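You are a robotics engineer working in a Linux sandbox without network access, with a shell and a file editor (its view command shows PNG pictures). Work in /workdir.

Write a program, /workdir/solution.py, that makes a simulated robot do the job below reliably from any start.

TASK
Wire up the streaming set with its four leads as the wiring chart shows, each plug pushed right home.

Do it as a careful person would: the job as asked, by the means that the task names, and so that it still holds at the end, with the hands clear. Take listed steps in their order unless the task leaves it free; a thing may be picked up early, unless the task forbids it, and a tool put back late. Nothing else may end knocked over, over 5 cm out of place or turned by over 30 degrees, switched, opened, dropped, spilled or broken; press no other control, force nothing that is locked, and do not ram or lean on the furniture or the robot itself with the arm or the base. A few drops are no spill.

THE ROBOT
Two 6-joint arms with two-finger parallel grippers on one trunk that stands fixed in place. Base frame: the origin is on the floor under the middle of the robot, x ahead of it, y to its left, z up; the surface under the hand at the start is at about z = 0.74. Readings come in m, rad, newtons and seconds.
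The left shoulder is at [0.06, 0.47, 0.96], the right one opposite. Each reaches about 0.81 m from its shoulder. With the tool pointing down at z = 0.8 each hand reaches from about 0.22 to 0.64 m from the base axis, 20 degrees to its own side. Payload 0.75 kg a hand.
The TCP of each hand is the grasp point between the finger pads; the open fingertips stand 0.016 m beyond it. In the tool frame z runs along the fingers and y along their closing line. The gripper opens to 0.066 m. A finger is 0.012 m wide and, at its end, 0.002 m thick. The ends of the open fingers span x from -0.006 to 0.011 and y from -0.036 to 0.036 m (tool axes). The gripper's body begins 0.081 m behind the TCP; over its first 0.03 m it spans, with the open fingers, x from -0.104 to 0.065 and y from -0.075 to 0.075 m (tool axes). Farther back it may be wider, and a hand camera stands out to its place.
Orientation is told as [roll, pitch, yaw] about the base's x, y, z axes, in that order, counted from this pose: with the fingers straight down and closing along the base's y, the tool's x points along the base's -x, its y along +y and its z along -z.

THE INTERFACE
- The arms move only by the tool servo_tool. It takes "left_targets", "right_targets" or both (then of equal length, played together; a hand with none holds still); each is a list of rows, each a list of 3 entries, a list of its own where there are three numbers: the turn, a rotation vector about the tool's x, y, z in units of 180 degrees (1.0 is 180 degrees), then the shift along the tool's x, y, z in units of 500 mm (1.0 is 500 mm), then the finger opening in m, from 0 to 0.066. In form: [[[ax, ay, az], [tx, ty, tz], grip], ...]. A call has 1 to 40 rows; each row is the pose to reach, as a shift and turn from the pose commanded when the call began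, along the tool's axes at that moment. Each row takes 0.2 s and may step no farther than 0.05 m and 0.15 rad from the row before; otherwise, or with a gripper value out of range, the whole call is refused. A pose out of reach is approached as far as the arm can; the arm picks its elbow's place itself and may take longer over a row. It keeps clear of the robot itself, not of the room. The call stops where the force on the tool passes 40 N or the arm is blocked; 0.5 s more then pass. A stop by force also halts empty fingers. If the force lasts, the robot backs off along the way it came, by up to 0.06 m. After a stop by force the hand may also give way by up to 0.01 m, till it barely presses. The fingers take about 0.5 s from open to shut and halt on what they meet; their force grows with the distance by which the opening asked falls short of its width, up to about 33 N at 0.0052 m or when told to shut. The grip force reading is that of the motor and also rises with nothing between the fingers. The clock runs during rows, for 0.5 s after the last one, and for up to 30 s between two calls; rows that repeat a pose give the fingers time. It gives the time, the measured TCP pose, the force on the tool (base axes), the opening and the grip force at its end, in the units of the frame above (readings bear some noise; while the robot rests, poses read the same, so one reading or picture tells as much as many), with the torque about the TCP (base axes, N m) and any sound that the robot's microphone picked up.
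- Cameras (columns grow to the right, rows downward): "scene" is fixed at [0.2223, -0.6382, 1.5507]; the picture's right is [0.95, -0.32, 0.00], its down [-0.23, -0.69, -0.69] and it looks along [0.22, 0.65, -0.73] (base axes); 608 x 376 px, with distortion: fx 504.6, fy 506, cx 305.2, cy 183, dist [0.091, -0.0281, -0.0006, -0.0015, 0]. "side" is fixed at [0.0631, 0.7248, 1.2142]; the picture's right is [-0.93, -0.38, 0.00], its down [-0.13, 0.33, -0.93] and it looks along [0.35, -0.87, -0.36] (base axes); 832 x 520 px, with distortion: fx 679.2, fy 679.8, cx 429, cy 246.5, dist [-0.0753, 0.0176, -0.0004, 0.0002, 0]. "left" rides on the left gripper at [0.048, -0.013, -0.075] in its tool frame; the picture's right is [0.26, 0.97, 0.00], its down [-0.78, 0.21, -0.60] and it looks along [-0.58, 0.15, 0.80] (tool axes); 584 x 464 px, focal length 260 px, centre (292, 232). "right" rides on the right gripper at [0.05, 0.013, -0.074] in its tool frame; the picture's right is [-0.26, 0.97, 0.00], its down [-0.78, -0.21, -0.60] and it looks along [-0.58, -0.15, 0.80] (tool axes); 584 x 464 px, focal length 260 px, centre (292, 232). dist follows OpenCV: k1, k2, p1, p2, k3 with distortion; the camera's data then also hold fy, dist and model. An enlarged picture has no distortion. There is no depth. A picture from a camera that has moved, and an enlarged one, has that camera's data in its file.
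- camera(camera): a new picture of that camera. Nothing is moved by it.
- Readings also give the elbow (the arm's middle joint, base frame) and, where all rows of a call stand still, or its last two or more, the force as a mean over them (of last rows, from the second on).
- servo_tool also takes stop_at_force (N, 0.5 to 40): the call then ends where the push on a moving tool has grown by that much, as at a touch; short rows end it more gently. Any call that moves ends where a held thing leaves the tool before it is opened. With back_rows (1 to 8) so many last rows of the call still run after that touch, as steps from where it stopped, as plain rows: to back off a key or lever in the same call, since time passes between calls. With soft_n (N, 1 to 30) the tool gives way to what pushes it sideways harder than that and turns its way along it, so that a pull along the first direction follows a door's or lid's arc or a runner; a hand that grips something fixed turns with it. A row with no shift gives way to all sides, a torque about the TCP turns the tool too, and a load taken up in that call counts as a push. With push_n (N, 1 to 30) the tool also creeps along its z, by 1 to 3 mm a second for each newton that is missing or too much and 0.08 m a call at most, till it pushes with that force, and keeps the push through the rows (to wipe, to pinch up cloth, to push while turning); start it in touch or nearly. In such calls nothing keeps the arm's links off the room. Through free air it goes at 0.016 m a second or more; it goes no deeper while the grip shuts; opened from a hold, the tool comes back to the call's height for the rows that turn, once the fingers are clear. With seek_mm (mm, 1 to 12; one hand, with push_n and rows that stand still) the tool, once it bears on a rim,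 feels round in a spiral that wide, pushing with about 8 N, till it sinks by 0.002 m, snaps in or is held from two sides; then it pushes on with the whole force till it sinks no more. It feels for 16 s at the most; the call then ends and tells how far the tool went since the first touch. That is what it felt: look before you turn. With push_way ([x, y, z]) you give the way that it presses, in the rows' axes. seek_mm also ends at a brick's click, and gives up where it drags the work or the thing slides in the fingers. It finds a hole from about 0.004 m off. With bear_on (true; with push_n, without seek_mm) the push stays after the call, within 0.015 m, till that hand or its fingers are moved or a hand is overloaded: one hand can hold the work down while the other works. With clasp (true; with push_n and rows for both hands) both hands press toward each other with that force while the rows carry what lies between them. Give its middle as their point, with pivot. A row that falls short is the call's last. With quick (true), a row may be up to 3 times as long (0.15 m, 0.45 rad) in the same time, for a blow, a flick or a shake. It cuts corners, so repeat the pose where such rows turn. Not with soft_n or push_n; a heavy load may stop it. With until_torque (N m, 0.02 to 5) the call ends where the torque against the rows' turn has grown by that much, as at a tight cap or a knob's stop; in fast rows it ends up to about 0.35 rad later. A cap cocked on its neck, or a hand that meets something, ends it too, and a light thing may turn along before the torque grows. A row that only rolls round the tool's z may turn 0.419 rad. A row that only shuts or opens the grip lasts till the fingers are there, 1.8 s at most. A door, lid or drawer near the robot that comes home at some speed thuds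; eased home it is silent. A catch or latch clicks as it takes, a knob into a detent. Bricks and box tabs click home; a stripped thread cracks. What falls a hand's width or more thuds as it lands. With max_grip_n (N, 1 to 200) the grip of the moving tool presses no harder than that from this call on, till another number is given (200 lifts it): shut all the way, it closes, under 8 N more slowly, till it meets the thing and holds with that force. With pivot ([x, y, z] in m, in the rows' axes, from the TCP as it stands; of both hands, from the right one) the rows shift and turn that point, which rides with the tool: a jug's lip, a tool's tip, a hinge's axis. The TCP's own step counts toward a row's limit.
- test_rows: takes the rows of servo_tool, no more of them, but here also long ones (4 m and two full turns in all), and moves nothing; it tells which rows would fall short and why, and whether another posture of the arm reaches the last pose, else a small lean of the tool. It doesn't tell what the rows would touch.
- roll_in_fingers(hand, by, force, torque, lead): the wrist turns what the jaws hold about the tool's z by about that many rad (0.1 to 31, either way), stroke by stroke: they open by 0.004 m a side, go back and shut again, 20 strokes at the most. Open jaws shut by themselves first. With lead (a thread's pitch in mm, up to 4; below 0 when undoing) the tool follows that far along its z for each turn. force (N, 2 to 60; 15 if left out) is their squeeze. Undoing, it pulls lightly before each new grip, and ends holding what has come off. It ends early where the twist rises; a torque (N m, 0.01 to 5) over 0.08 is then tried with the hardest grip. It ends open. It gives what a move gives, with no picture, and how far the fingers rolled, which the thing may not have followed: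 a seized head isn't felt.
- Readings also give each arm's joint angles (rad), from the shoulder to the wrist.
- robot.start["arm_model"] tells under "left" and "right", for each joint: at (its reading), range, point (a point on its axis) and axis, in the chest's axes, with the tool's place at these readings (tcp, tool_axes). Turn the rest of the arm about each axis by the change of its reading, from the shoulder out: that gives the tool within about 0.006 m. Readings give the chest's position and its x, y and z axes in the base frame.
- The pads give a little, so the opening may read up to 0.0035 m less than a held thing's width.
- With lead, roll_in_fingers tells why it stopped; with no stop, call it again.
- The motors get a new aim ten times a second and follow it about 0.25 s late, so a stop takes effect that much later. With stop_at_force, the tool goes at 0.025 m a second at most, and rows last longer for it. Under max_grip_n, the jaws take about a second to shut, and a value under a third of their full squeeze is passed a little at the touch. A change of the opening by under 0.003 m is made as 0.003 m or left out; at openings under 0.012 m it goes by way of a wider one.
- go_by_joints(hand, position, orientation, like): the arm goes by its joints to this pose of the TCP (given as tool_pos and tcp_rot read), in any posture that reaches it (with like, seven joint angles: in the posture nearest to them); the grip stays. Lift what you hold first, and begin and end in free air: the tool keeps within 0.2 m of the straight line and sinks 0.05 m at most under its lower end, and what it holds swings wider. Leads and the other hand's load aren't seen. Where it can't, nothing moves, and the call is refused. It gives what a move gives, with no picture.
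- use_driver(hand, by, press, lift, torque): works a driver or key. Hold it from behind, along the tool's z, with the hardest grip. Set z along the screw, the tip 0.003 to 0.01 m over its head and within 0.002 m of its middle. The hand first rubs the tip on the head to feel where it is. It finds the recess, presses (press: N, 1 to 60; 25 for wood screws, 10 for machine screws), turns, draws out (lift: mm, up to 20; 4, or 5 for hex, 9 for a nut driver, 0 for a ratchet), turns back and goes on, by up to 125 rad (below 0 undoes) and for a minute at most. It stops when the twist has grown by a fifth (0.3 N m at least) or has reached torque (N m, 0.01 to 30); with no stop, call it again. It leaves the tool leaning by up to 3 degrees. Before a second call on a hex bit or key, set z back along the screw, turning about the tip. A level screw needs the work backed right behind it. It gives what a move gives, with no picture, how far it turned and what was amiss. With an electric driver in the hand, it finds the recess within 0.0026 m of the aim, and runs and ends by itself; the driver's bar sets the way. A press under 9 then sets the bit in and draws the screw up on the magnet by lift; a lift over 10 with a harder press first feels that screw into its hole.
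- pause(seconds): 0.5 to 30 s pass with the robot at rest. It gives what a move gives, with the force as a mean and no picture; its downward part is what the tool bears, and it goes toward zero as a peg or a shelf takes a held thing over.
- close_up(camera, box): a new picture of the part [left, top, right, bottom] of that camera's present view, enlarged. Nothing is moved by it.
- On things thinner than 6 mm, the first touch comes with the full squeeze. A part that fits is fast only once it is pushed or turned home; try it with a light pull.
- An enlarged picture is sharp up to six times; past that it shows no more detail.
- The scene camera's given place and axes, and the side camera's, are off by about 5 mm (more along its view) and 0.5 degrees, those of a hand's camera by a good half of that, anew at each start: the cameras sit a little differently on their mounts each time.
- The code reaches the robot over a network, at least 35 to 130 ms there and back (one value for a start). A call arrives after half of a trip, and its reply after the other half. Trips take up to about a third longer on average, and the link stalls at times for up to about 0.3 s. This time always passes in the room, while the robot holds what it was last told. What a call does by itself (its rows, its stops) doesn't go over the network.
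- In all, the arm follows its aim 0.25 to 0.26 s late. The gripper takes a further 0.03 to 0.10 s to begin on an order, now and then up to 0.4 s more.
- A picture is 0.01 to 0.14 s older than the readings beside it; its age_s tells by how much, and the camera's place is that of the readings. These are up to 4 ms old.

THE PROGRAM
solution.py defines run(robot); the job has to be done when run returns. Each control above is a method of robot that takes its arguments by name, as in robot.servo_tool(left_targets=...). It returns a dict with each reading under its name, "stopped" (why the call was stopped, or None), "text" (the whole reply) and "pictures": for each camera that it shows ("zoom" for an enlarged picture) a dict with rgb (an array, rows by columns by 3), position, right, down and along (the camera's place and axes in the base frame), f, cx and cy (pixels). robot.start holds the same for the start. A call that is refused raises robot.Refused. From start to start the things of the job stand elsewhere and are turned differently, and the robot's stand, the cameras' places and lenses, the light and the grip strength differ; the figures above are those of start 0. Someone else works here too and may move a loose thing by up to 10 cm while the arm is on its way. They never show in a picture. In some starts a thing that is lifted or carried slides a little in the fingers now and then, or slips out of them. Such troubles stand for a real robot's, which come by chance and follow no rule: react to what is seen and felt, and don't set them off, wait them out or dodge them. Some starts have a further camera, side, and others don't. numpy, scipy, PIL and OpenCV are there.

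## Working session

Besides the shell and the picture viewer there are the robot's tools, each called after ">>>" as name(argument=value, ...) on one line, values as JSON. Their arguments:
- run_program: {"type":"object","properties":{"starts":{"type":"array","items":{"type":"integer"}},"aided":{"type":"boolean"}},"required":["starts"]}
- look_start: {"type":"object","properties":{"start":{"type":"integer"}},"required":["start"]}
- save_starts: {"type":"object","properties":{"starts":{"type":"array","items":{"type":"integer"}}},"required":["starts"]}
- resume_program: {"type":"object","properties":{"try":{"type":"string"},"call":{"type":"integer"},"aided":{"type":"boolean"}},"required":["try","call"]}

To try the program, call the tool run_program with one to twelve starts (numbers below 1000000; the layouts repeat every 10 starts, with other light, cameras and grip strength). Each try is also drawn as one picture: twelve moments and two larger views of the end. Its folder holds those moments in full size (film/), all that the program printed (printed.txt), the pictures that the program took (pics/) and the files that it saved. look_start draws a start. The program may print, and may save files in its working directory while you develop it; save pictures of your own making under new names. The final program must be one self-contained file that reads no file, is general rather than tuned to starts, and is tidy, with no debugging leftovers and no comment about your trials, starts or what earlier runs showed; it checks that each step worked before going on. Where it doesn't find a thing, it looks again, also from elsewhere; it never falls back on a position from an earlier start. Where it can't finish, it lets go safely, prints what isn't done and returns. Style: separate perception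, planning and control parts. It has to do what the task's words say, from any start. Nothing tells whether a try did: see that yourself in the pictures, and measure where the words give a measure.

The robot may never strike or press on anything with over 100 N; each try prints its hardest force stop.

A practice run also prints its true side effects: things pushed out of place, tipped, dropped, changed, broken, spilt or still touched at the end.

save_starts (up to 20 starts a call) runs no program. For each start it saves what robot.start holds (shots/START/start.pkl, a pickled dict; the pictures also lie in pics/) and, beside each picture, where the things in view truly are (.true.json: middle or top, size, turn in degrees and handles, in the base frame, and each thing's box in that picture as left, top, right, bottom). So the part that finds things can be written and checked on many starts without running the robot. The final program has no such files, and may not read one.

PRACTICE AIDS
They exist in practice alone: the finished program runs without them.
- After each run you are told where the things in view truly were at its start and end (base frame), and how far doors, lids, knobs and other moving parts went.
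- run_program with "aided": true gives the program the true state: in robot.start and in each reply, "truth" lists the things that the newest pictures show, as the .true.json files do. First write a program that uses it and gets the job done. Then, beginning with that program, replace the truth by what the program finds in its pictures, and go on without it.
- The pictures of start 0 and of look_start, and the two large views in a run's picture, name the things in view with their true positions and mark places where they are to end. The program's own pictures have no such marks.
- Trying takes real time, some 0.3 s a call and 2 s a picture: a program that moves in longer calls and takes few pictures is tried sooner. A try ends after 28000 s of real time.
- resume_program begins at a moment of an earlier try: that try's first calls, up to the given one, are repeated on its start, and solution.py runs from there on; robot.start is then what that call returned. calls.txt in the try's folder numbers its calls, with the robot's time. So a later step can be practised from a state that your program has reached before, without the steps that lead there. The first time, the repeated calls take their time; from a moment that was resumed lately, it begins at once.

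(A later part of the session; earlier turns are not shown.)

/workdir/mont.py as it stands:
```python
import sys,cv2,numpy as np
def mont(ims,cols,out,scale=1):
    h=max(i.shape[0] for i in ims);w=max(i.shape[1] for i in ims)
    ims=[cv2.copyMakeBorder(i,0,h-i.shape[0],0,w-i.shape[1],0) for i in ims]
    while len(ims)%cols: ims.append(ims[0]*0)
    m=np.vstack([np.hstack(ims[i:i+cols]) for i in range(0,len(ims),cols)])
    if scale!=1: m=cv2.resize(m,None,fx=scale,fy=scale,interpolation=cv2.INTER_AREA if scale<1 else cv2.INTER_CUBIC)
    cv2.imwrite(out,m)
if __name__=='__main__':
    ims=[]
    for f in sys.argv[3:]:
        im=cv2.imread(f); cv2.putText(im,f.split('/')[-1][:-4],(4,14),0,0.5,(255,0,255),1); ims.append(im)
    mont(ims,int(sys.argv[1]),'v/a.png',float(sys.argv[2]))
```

View /workdir/v/a.png

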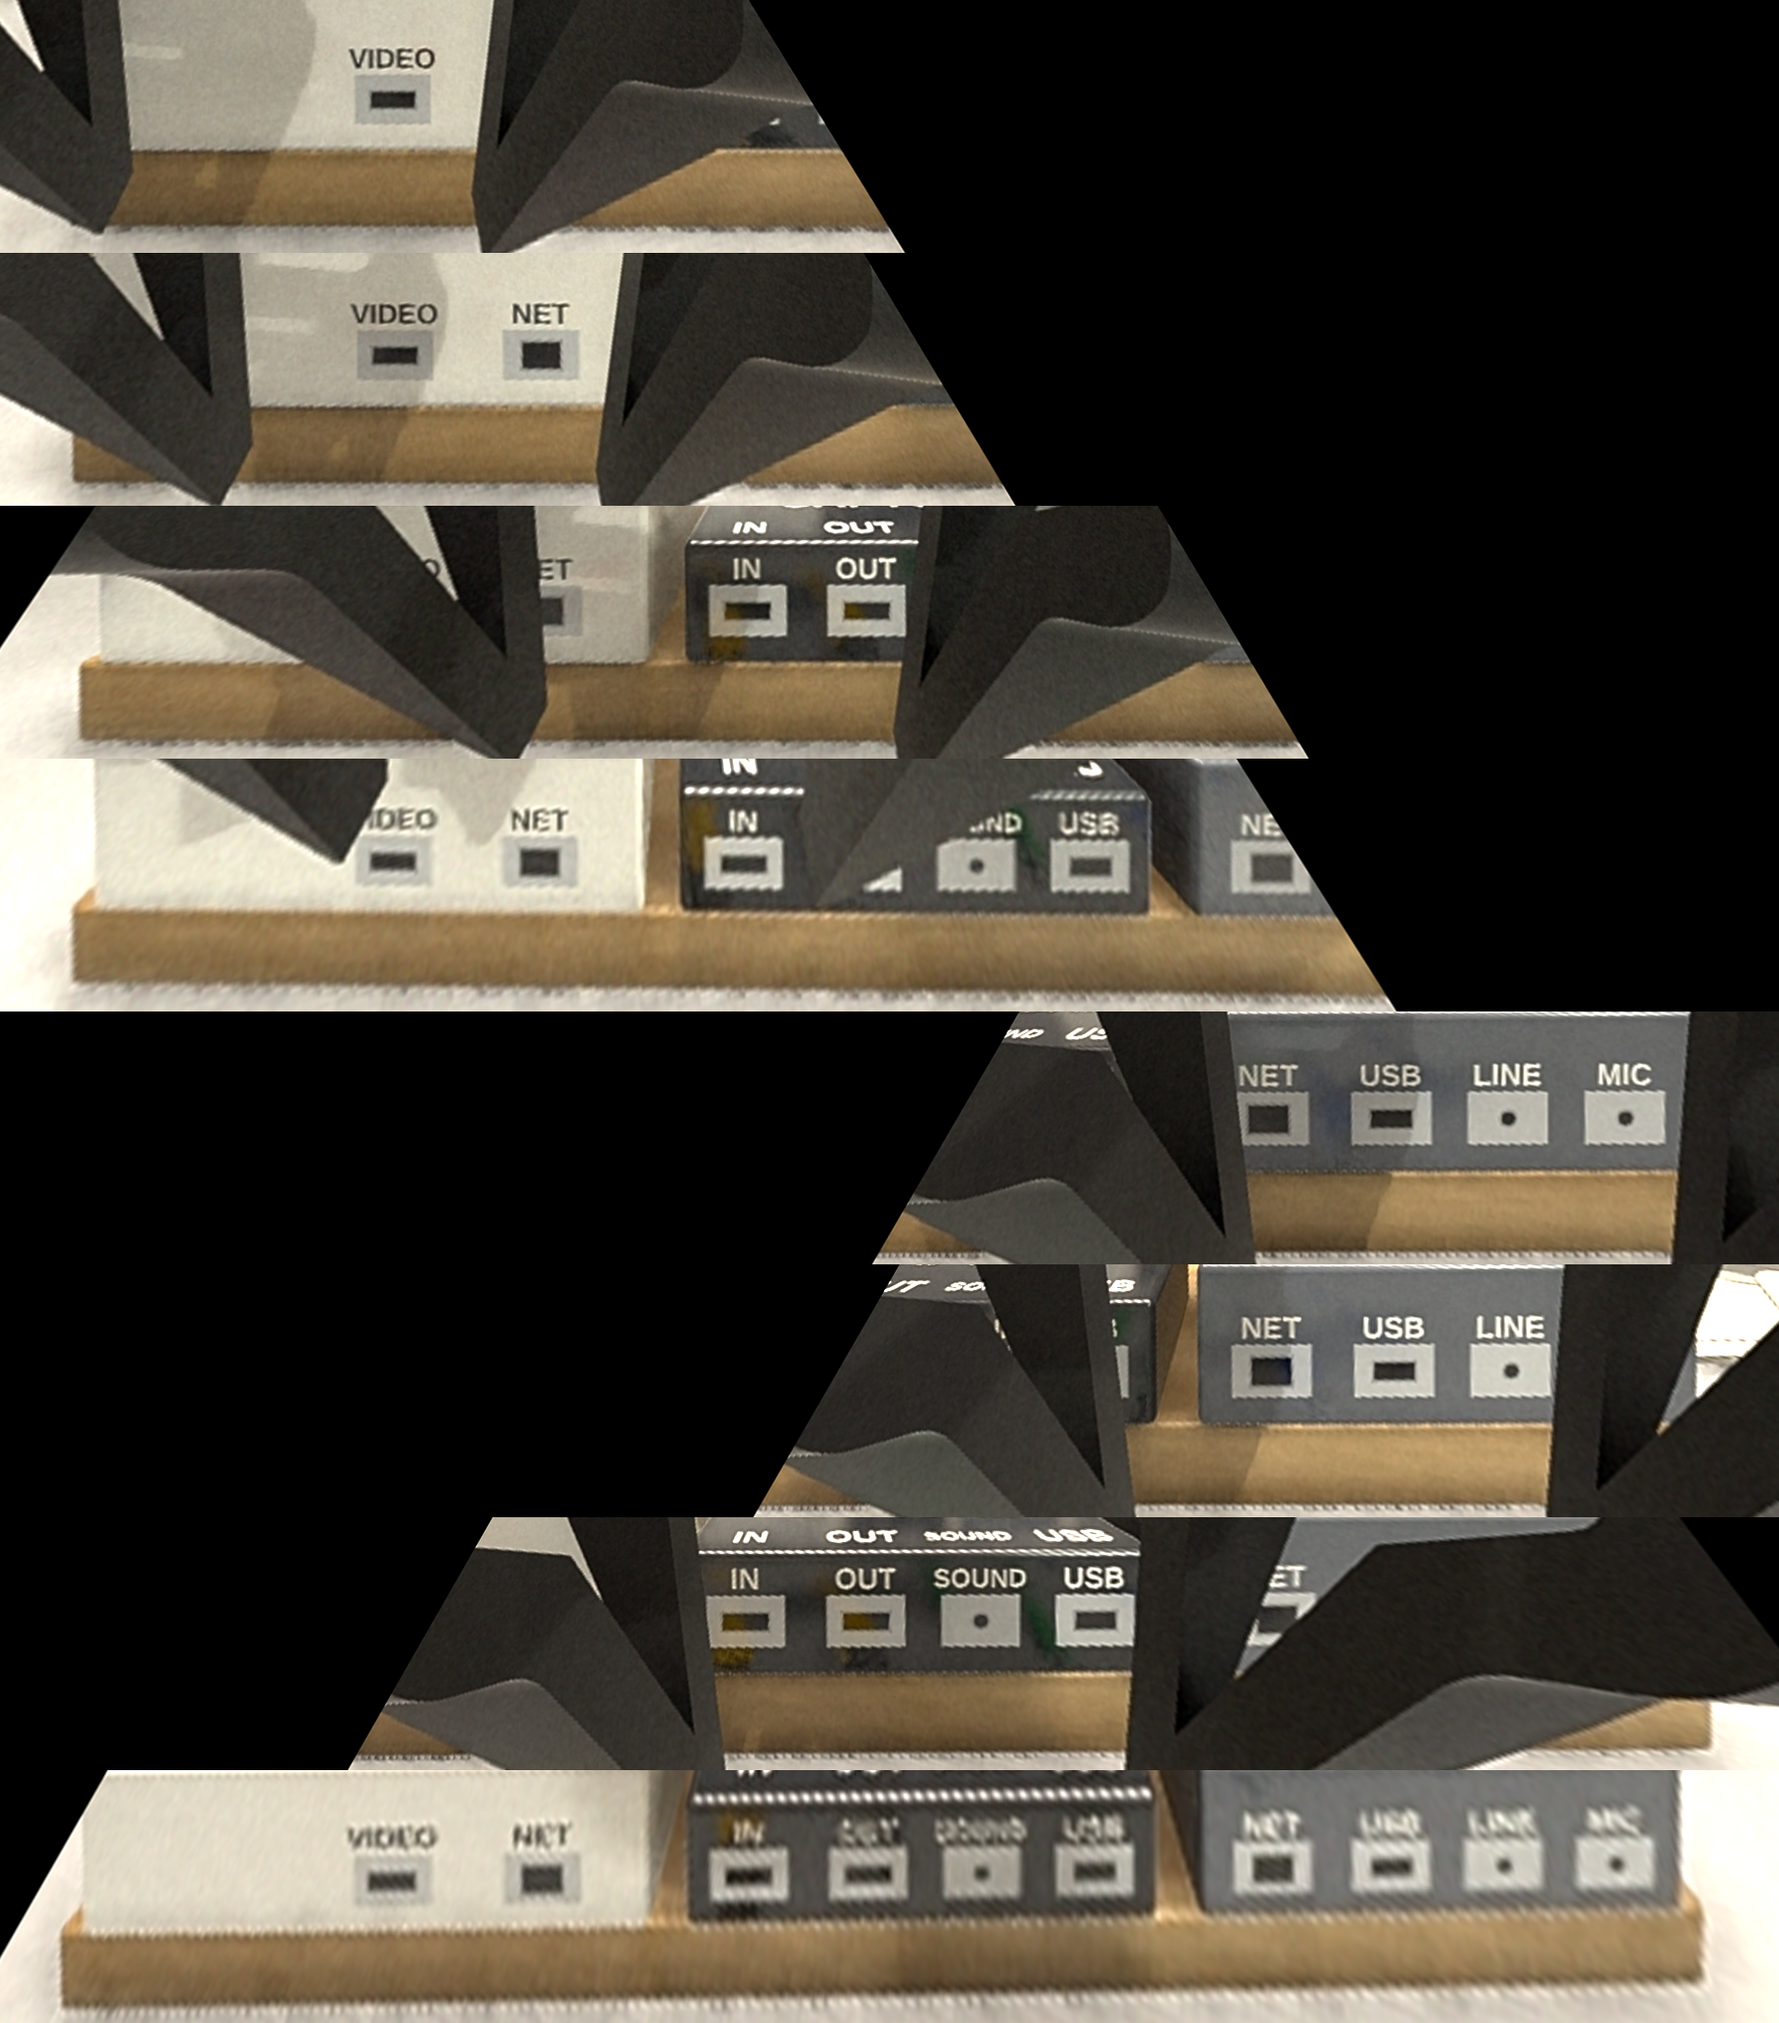

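```bash
cd /workdir; cat > ba1.py <<'EOF'
import pickle,cv2,numpy as np
from scipy.optimize import least_squares
from scipy.spatial.transform import Rotation as Rot
from mont import mont
o=pickle.load(open('runs/003_start0/out.pkl','rb'))
poses=pickle.load(open('poses0.pkl','rb'))
par=dict(y0=137.3,y1=87.8,y2=18.5,y3=-22,y4=-60.6,y5=-99.3,y6=-159.8,y7=-199.5,y8=-239,y9=-279,pw=26,ph=17,pw0=26,ph0=17,vw=15,vh=5.5,nw=13,nh=9,uw=13.5,uh=5.5,sr=2.4,
 l0=237,r0=53,l1=40,r1=-117,l2=-133,r2=-297,b=-17,t0=35,t1=22,t2=35,bx=-3,bz=-40,bl=247,br=-304,x0=0,x2=0,z0=0,z2=0,blur=0)
kinds='vnvvsunuss';box=[0,0,1,1,1,1,2,2,2,2]
names=list(par)
def samples(p):
    P=[];T=[];B=[];S=[];G=[]
    def seg(a,b,n,pol,N,g):
        a=np.array(a,float);b=np.array(b,float)
        for s in (np.arange(N)+1)/(N+1):
            P.append(a+s*(b-a));T.append((b-a)/np.linalg.norm(b-a));B.append(np.array(n,float));S.append(pol);G.append(g)
    def rect(x,y,z,w,h,pol,g):
        seg([x,y-w/2,z+h/2],[x,y+w/2,z+h/2],[0,0,-1],pol,5,g);seg([x,y-w/2,z-h/2],[x,y+w/2,z-h/2],[0,0,1],pol,5,g)
        seg([x,y-w/2,z-h/2],[x,y-w/2,z+h/2],[0,1,0],pol,3,g);seg([x,y+w/2,z-h/2],[x,y+w/2,z+h/2],[0,-1,0],pol,3,g)
    X=[p['x0'],0,p['x2']];Z=[p['z0'],0,p['z2']]
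    for i,k in enumerate(kinds):
        y=p[f'y{i}'];b=box[i];x=X[b];z=Z[b]
        if b==0: rect(x,y,z,p['pw0'],p['ph0'],-1,'plate')
        else: rect(x,y,z,p['pw'],p['ph'],1,'plate')
        if k=='s':
            for a in np.arange(8)*np.pi/4:
                n=np.array([0,np.cos(a),np.sin(a)]);P.append(np.array([x,y,z])+n*p['sr']);T.append(np.cross([1,0,0],n));B.append(n);S.append(1);G.append('hole')
        else: rect(x,y,z,p[k+'w'],p[k+'h'],-1,'hole')
    for b in range(3):
        l,r,t=p[f'l{b}'],p[f'r{b}'],p[f't{b}'];x=X[b]
        seg([x,l,p['b']],[x,r,p['b']],[0,0,1],[1,-1,0][b],20,f'bot{b}')
        seg([x,l,t],[x,r,t],[0,0,1],1,20,f'top{b}')
        seg([x,l,p['b']],[x,l,t],[0,1,0],0,4,f'side{b}');seg([x,r,p['b']],[x,r,t],[0,1,0],0,4,f'side{b}')
    seg([p['bx'],p['bl'],p['bz']],[p['bx'],p['br'],p['bz']],[0,0,-1],1,60,'board')
    seg([p['bx'],p['bl'],p['bz']],[p['bx'],p['bl'],p['b']],[0,1,0],1,4,'bend');seg([p['bx'],p['br'],p['bz']],[p['bx'],p['br'],p['b']],[0,-1,0],1,4,'bend')
    return np.array(P)/1000,np.array(T),np.array(B),np.array(S),np.array(G)
def proj(p,R,t,P):
    q=(P-t)@R
    return q[:,:2]/q[:,2:]*p['f']+[p['cx']-.5,p['cy']-.5],q[:,2]
# finger masks from the minimum over pictures
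masks={}
for h in('left','right'):
    m=np.max([cv2.GaussianBlur(p['rgb'].max(-1),(0,0),1) for hh,l,p in o if hh==h and p['f']<300],0)
    masks[h]=cv2.dilate((m<62).astype('u1'),np.ones((9,9)))
def measure(k,R,t,P,T,B,S,rng):
    h,l,p=o[k]
    g=cv2.GaussianBlur(p['rgb'].astype('f4').mean(-1),(0,0),0.7)
    uv,z=proj(p,R,t,P);tt=proj(p,R,t,P+T*1e-4)[0]-uv;tt/=np.linalg.norm(tt,axis=1)[:,None]
    n=np.c_[-tt[:,1],tt[:,0]];n*=np.sign(((proj(p,R,t,P+B*1e-4)[0]-uv)*n).sum(1))[:,None]
    s=np.arange(-rng-1,rng+1.01,0.5)
    pr=0
    for a in(-1.5,0,1.5):
        q=uv[:,None]+n[:,None]*s[None,:,None]+a*tt[:,None]
        pr=pr+cv2.remap(g,q[...,0].astype('f4'),q[...,1].astype('f4'),cv2.INTER_LINEAR,borderMode=cv2.BORDER_REPLICATE)/3
    d=pr[:,2:]-pr[:,:-2];s=s[1:-1]
    d=np.where(S[:,None]==0,abs(d),d*S[:,None])
    j=d[:,1:-1].argmax(1)+1;i=np.arange(len(j));a,b,c=d[i,j-1],d[i,j],d[i,j+1]
    off=s[j]+0.5*np.clip((a-c)/(2*(a-2*b+c)-1e-9),-1,1)
    u1=(uv-[p['cx'],p['cy']])/p['f']*260.5+[292,232]
    ok=(z>0.02)&(uv>4).all(1)&(uv<[579,459]).all(1)&(b>2.0)&(b>=a)&(b>=c)
    ui=np.clip(u1,0,[583,463]).astype(int);ok&=masks[h][ui[:,1],ui[:,0]]==0
    return ok,uv+off[:,None]*n,n
# pictures that share a pose
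grp={};gs=[]
for k,(h,l,p) in enumerate(o):
    if p['f']<300: gs.append(poses[k])
    grp[k]=len(gs)-1
fixed=['y4','y9','blur']
free=[n for n in names if n not in fixed]
def unpack(x):
    p=dict(par);p.update(zip(free,x[:len(free)]));e=x[len(free):].reshape(-1,6)
    return p,[(Rot.from_rotvec(a[:3]*.01).as_matrix()@R,t+a[3:]*.001) for a,(R,t) in zip(e,gs)]
x=np.r_[[par[n] for n in free],np.zeros(6*len(gs))]
for it,rng in enumerate([4,3,2,1.5,1.5]):
    p,ps=unpack(x);P,T,B,S,G=samples(p)
    M=[measure(k,*ps[grp[k]],P,T,B,S,rng*o[k][2]['f']/260.5) for k in range(len(o))]
    def res(x):
        p,ps=unpack(x);P=samples(p)[0]
        return np.concatenate([((proj(o[k][2],*ps[grp[k]],P[ok])[0]-q[ok])*n[ok]).sum(1) for k,(ok,q,n) in enumerate(M)]+[0.02*x[len(free):]])
    s=least_squares(res,x,loss='cauchy',f_scale=0.4,max_nfev=12);x=s.x
    print(it,len(s.fun),np.median(abs(s.fun)))
p,ps=unpack(x);print({k:round(float(v),2) for k,v in p.items()});print(np.diff([p[f'y{i}'] for i in range(10)]).round(2))
P=samples(p)[0];ims=[]
for k in (3,9,10,14,23,26):
    im=o[k][2]['rgb'][...,::-1].copy()
    for u,ok in zip(proj(o[k][2],*ps[grp[k]],P)[0],M[k][0]):
        if abs(u).max()<1e3: cv2.circle(im,tuple((u*8).astype(int)),6,(0,255,0) if ok else (0,0,255),-1,cv2.LINE_AA,3)
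    ims.append(im[::-1,::-1])
mont(ims,3,'v/a.png')
pickle.dump({k:ps[grp[k]] for k in grp},open('poses1.pkl','wb'))
for k in grp:
    pp=o[k][2]
    if pp['f']<300:
        R,t=ps[grp[k]];Rr=np.array([pp['right'],pp['down'],pp['along']]).T
        Rs=Rr@R.T;print(k,o[k][0],np.degrees(Rot.from_matrix(Rs).as_rotvec()).round(2),(pp['position']-Rs@t).round(4))
EOF
time python3 ba1.py
```

```text
0 4471 0.3610957072213322
1 4500 0.27992971517766685
2 4511 0.20097393567680963
3 4412 0.1929199717202108
4 4462 0.1929120032466669
{'y0': 140.5, 'y1': 89.59, 'y2': 19.14, 'y3': -21.66, 'y4': -60.6, 'y5': -99.41, 'y6': -160.64, 'y7': -201.46, 'y8': -240.06, 'y9': -279.0, 'pw': 26.69, 'ph': 17.52, 'pw0': 26.66, 'ph0': 17.39, 'vw': 15.55, 'vh': 5.84, 'nw': 13.3, 'nh': 9.23, 'uw': 13.63, 'uh': 5.88, 'sr': 2.22, 'l0': 244.85, 'r0': 53.59, 'l1': 40.58, 'r1': -120.44, 'l2': -173.99, 'r2': -301.95, 'b': -17.2, 't0': 38.2, 't1': 23.14, 't2': 34.21, 'bx': 3.65, 'bz': -49.28, 'bl': 258.19, 'br': -313.94, 'x0': -0.51, 'x2': -0.29, 'z0': 0.48, 'z2': 0.25, 'blur': 0.0}
[-50.91 -70.45 -40.8  -38.94 -38.81 -61.23 -40.82 -38.61 -38.94]
0 left [-1.83  0.72  2.09] [ 0.5078 -0.0047  0.7902]
2 left [-1.92  0.26  1.87] [ 0.5043 -0.0037  0.7896]
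4 left [-2.03  0.3   1.86] [ 0.5023 -0.0027  0.7885]
6 left [-1.93  0.56  1.84] [ 0.5005 -0.002   0.7868]
8 left [-1.86  0.66  1.82] [ 0.4987 -0.001   0.7856]
10 left [-1.61 -0.33  1.95] [ 0.502  -0.0038  0.7856]
11 left [-1.58 -0.96  2.18] [ 0.5051 -0.0061  0.789 ]
13 right [ 1.47 -0.17  2.21] [0.4841 0.0105 0.7889]
15 right [1.32 0.02 1.88] [0.4863 0.0102 0.787 ]
17 right [1.44 0.03 2.  ] [0.4876 0.0096 0.7859]
19 right [1.47 0.15 2.22] [0.4888 0.0085 0.7847]
21 right [1.41 0.2  2.18] [0.4907 0.0079 0.7832]
23 right [ 1.42 -0.62  2.05] [0.4902 0.0114 0.7829]
24 right [ 1.58 -0.57  1.71] [0.4889 0.0087 0.7892]
26 right [ 1.35 -0.01  2.48] [0.4924 0.0157 0.7802]
real	0m26.603s
user	0m33.257s
sys	0m0.210s
```

View /workdir/v/a.png

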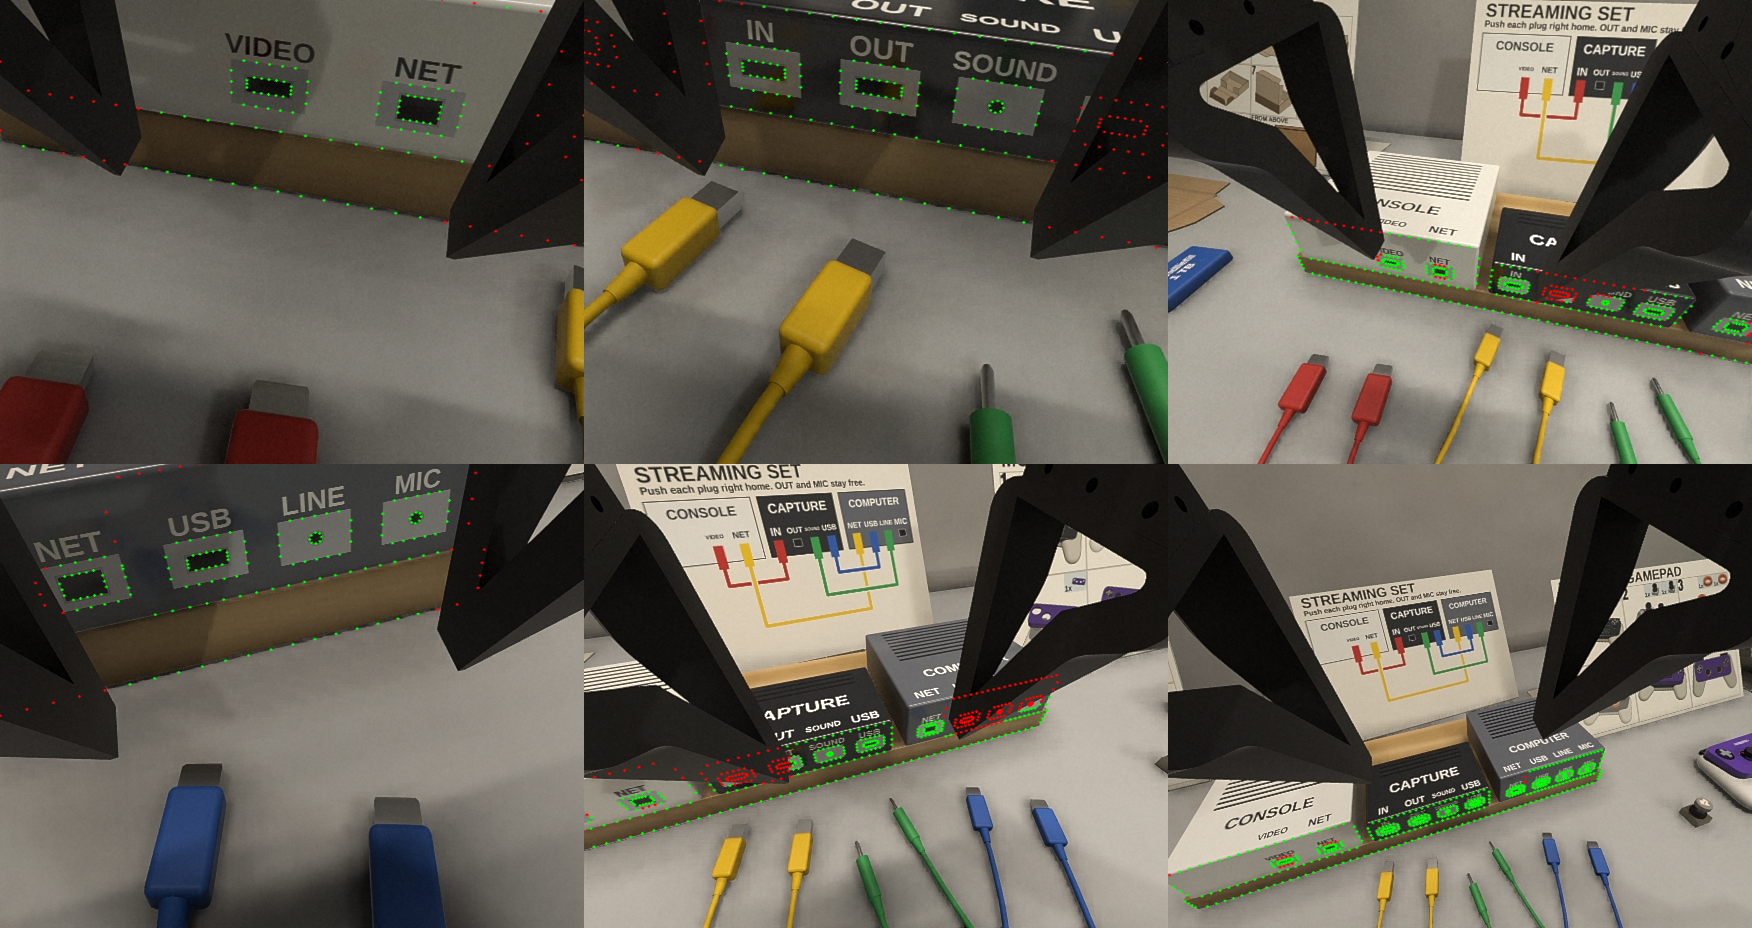

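```bash
cd /workdir; cat > rect1.py <<'EOF'
import pickle,cv2,numpy as np
from mont import mont
o=pickle.load(open('runs/003_start0/out.pkl','rb'))
poses=pickle.load(open('poses1.pkl','rb'))
ims=[]
for k in(10,23,24,11):
    p=o[k][2];R,t=poses[k];t=t/1.02
    X,Y=np.meshgrid(np.arange(0.02,-0.17,-1/2500),np.arange(0.22,-0.3,-1/2500),indexing='ij')
    q=(np.stack([X,Y,0*X-0.038],-1)-t)@R
    ims.append(cv2.remap(p['rgb'][...,::-1].copy(),(q[...,0]/q[...,2]*p['f']+p['cx']).astype('f4'),(q[...,1]/q[...,2]*p['f']+p['cy']).astype('f4'),cv2.INTER_CUBIC))
mont(ims,1,'v/a.png')
EOF
python3 rect1.py
```

```text
(no output)
```

View /workdir/v/a.png

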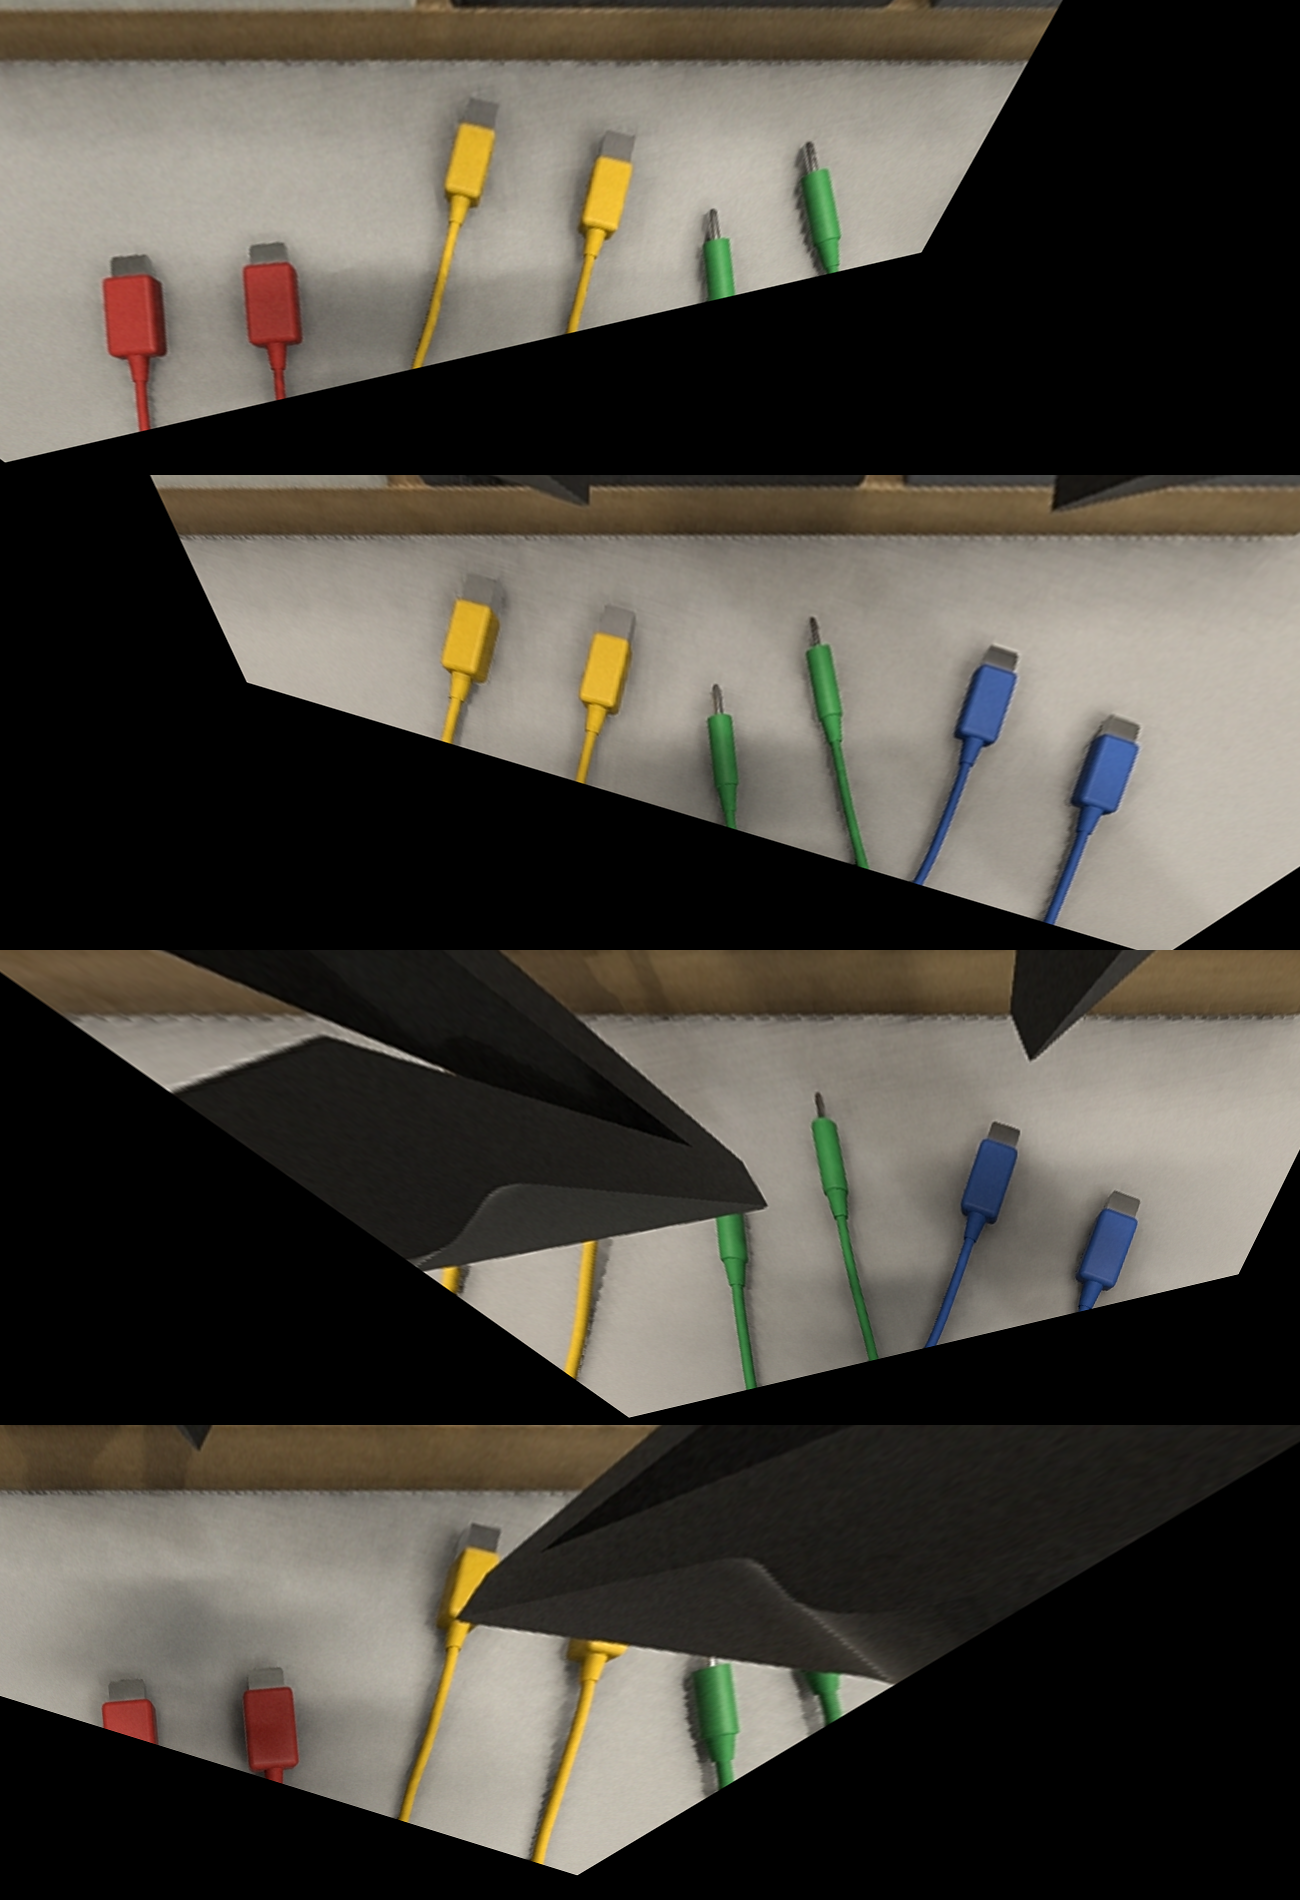

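```bash
cd /workdir; cat > ba2.py <<'EOF'
import pickle,cv2,numpy as np,itertools
from scipy.optimize import least_squares
from scipy.spatial.transform import Rotation as Rot
from mont import mont
o=pickle.load(open('runs/003_start0/out.pkl','rb'))
poses={k:(R,t/1.02) for k,(R,t) in pickle.load(open('poses1.pkl','rb')).items()}
def proj(k,P):
    p=o[k][2];R,t=poses[k];q=(P-t)@R
    return q[:,:2]/q[:,2:]*p['f']+[p['cx']-.5,p['cy']-.5]
def tint(rgb,kind):
    r,g,b=np.moveaxis(rgb.astype('f4'),-1,0);s=r+g+b+30
    return {'v':(r-g)/s/0.5,'n':(np.minimum(r,g)-b)/s/0.34,'s':(g-r)/s/0.3,'u':(b-r)/s/0.33}[kind]
dirs=np.array([[np.cos(a)*np.cos(b),np.sin(a)*np.cos(b),np.sin(b)] for a in np.linspace(0,np.pi/2,4) for b in np.linspace(0,np.pi/2,4)])
def body(kind,d):
    L,W,H,r=d[:4]
    if kind=='s':
        a=np.arange(32)*np.pi/16
        return np.vstack([np.c_[x+0*a,rr*np.cos(a),rr*np.sin(a)] for x,rr in((0,W/2-r),(-r,W/2),(-L+r,W/2),(-L,W/2-r))])
    return np.vstack([(np.array([L/2-r,W/2-r,H/2-r])+r*dirs)*s for s in itertools.product((-1,1),repeat=3)])-[L/2,0,0]
def cone(d):
    a=np.arange(24)*np.pi/12
    return np.vstack([np.c_[x+0*a,rr*np.cos(a),rr*np.sin(a)] for x,rr in((-d[0],d[4]),(-d[0]-10,d[5]))])
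def px(u,v): return 20-v/2.5,220-u/2.5
pl=[('v',130,275,4),('v',270,262,4),('n',478,125,-14),('n',614,160,-14),('s',718,238,6),('s',818,170,11),('u',997,668-475,-19),('u',1115,738-475,-21)]
dims={'v':[30,20,11,2,3.8,2.7],'n':[26,15,13,2,3.8,2.7],'s':[26,10,10,.5,4,2.7],'u':[28,16,9.5,2,3.8,2.7]}
x=np.r_[np.concatenate([dims[k] for k in 'vnsu']),np.concatenate([[*px(u,v),-38.5,a] for _,u,v,a in pl])].astype(float)
def verts(x,i):
    kind=pl[i][0];j='vnsu'.index(kind);d=x[j*6:j*6+6];q=x[24+4*i:28+4*i]
    V=np.vstack([body(kind,d),cone(d)])
    return (Rot.from_euler('z',q[3],degrees=True).apply(V)+q[:3])/1000,len(V)-48
for it,rng in enumerate([5,3,2,2]):
    M=[];vis={}
    for k in range(len(o)):
        p=o[k][2];z=p['f']/260.5
        for i in range(8):
            V,nb=verts(x,i);uv=proj(k,V)
            if not((uv>5).all() and (uv<[578,458]).all()): continue
            tn=cv2.GaussianBlur(tint(p['rgb'],pl[i][0]),(0,0),.6);br=p['rgb'].max(-1).astype('f4')
            hs=[cv2.convexHull(uv[a:b].astype('f4'),returnPoints=False)[:,0]+a for a,b in((0,nb),(nb,len(V)))]
            A=[];B=[];S=[];Q=[];N=[]
            for hi,h in enumerate(hs):
                e=np.linalg.norm(uv[np.roll(h,-1)]-uv[h],axis=1);c=np.r_[0,np.cumsum(e)]
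                for s in np.arange(0,c[-1],2.5):
                    j=np.searchsorted(c,s,'right')-1;a,b=h[j],h[(j+1)%len(h)];w=(s-c[j])/e[j]
                    q=uv[a]*(1-w)+uv[b]*w;t=(uv[b]-uv[a])/e[j];n=np.array([t[1],-t[0]])
                    if cv2.pointPolygonTest(uv[hs[1-hi]].astype('f4'),tuple(q),True)>-2*z: continue
                    if hi==1 and (a-nb)//24==(b-nb)//24: continue
                    ss=np.arange(-rng*z,rng*z+.1,.25);g=(q+ss[:,None]*n).astype('f4')
                    pr=cv2.remap(tn,g[None,:,0],g[None,:,1],1)[0]
                    if pr[0]<.55 or pr[-1]>.25 or cv2.remap(br,g[None,:,0],g[None,:,1],1)[0,-1]<45: continue
                    col=cv2.remap(p['rgb'].astype('f4'),g[None,:,0],g[None,:,1],1)[0]
                    m=np.argmax(pr<.45);gr=np.linalg.norm(col[4:]-col[:-4],axis=1)*(abs(np.arange(len(ss)-4)+2-m)<7)
                    wq=np.maximum(gr-gr.max()*.7,0);off=(wq*ss[2:-2]).sum()/wq.sum()
                    A.append(a);B.append(b);S.append(w);Q.append(q+off*n);N.append(n)
            if A: M.append((k,i,np.array(A),np.array(B),np.array(S)[:,None],np.array(Q),np.array(N)));vis.setdefault(k,[]).append((uv,hs,Q))
    x0=x.copy()
    def res(x):
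        Vs=[verts(x,i)[0] for i in range(8)];r=[]
        for k,i,A,B,S,Q,N in M:
            uv=proj(k,Vs[i]);e=((uv[A]*(1-S)+uv[B]*S-Q)*N).sum(1)
            e=e-N@np.linalg.solve(N.T@N+np.eye(2)*1.0,N.T@e)
            r.append(e)
        return np.concatenate(r+[(x-x0)*.05])
    s=least_squares(res,x,loss='cauchy',f_scale=.5,max_nfev=10);x=s.x;print(len(s.fun),np.median(abs(s.fun)))
print(x[:24].reshape(4,6).round(2));print(x[24:].reshape(8,4).round(2))
ims=[]
for k in (7,9,14,16,20,22):
    im=o[k][2]['rgb'][...,::-1].copy()
    for uv,hs,Q in vis.get(k,[]):
        for h in hs: cv2.polylines(im,[(uv[h]*8).astype('i4')],True,(255,255,255),1,cv2.LINE_AA,3)
    ims.append(im[::-1,::-1])
mont(ims,3,'v/a.png');np.save('x2.npy',x)
EOF
time python3 ba2.py
```

```text
4394 0.22087984191773635
3241 0.16291472566871834
3683 0.14672096337488738
3306 0.13789344700578485
[[32.73 20.33 11.49  2.79  3.96  2.8 ]
 [27.74 14.6  12.86  2.32  3.82  2.62]
 [18.25  9.89 10.    0.21  4.93  4.95]
 [29.86 15.57  9.81  2.74  3.88  2.66]]
[[ -88.37  172.98  -46.68    4.81]
 [ -83.48  115.51  -45.35    5.07]
 [ -31.54   29.34  -40.36  -13.69]
 [ -44.76  -25.22  -40.03  -13.76]
 [ -74.5   -67.08  -43.28    6.16]
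 [ -46.8  -107.18  -42.63   10.68]
 [ -55.31 -180.39  -42.43  -18.13]
 [ -84.29 -228.04  -40.68  -20.3 ]]
real	0m11.123s
user	0m13.584s
sys	0m0.591s
```

View /workdir/v/a.png

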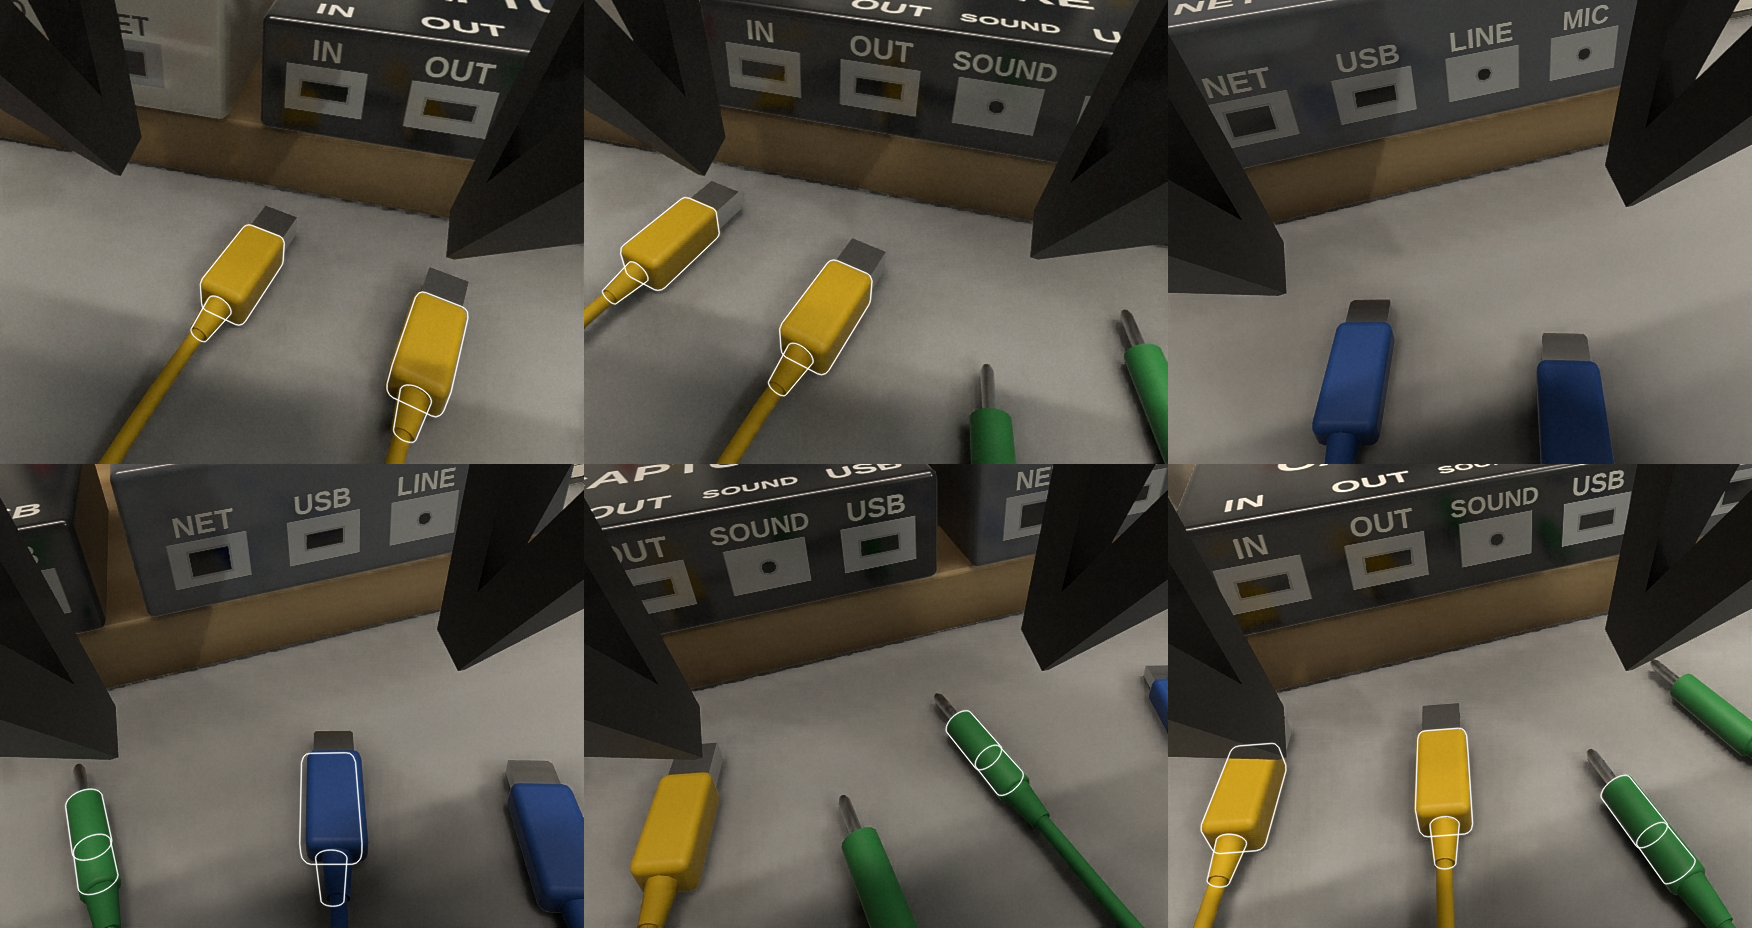

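```bash
mkdir -p /workdir/src; cd /workdir; cat > src/a_base.py <<'EOF'
import itertools
from collections import namedtuple

import cv2
import numpy as np
from scipy.spatial.transform import Rotation

MM = 1e-3
DEG = np.pi / 180


def frame(xyz=(0, 0, 0), rpy=(0, 0, 0)):
    """A 4x4 pose from a place and from turns about the fixed x, y and z axes."""
    pose = np.eye(4)
    pose[:3, :3] = Rotation.from_euler("xyz", rpy).as_matrix()
    pose[:3, 3] = xyz
    return pose


def twist(step):
    """A 4x4 pose from a shift and a rotation vector."""
    pose = np.eye(4)
    pose[:3, :3] = Rotation.from_rotvec(step[3:]).as_matrix()
    pose[:3, 3] = step[:3]
    return pose


def untwist(pose):
    return np.r_[pose[:3, 3], Rotation.from_matrix(pose[:3, :3]).as_rotvec()]


def angles(pose):
    return Rotation.from_matrix(pose[:3, :3]).as_euler("xyz")


def shifted(pose, x=0.0, y=0.0, z=0.0):
    return frame((x, y, z)) @ pose


def apply(pose, points):
    return np.asarray(points) @ pose[:3, :3].T + pose[:3, 3]


inv = np.linalg.inv
FINGERS_DOWN = np.diag([-1.0, 1.0, -1.0, 1.0])

Kind = namedtuple("Kind", "length width height radius tongue opening")
KINDS = {
    "video": Kind(32 * MM, 20 * MM, 11 * MM, 2.4 * MM, 9 * MM, (15.2 * MM, 5.7 * MM)),
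    "network": Kind(28 * MM, 15 * MM, 13 * MM, 2.4 * MM, 13 * MM, (13.0 * MM, 9.1 * MM)),
    "sound": Kind(28 * MM, 10 * MM, 10 * MM, 0.2 * MM, 14 * MM, (4.4 * MM, 4.4 * MM)),
    "usb": Kind(30 * MM, 16 * MM, 9.5 * MM, 2.4 * MM, 9 * MM, (13.3 * MM, 5.7 * MM)),
}
Socket = namedtuple("Socket", "name kind y")
SOCKETS = [
    Socket("console VIDEO", "video", 0.159), Socket("console NET", "network", 0.109),
    Socket("capture IN", "video", 0.040), Socket("capture OUT", "video", 0.0),
    Socket("capture SOUND", "sound", -0.038), Socket("capture USB", "usb", -0.076),
    Socket("computer NET", "network", -0.136), Socket("computer USB", "usb", -0.176),
    Socket("computer LINE", "sound", -0.214), Socket("computer MIC", "sound", -0.252),
]
PLATE = (26 * MM, 17 * MM)
BOARD_TOP, TABLE = -17 * MM, -47 * MM
EOF
cat > rect2.py <<'EOF'
import pickle,cv2,numpy as np
from mont import mont
o=pickle.load(open('runs/003_start0/out.pkl','rb'))
poses=pickle.load(open('poses1.pkl','rb'))
ims=[]
for k,z in((26,.037),(26,.0227),(26,.0335),(26,-.017),(10,.037),(24,.0335)):
    p=o[k][2];R,t=poses[k];t=t/1.02+[0,.0214,0]
    X,Y=np.meshgrid(np.arange(0.16,-0.01,-1/2000),np.arange(0.30,-0.32,-1/2000),indexing='ij')
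    q=(np.stack([X,Y,0*X+z],-1)-t)@R
    ims.append(cv2.remap(p['rgb'][...,::-1].copy(),(q[...,0]/q[...,2]*p['f']+p['cx']).astype('f4'),(q[...,1]/q[...,2]*p['f']+p['cy']).astype('f4'),cv2.INTER_CUBIC))
mont(ims,1,'v/a.png')
EOF
python3 rect2.py
```

```text
(no output)
```

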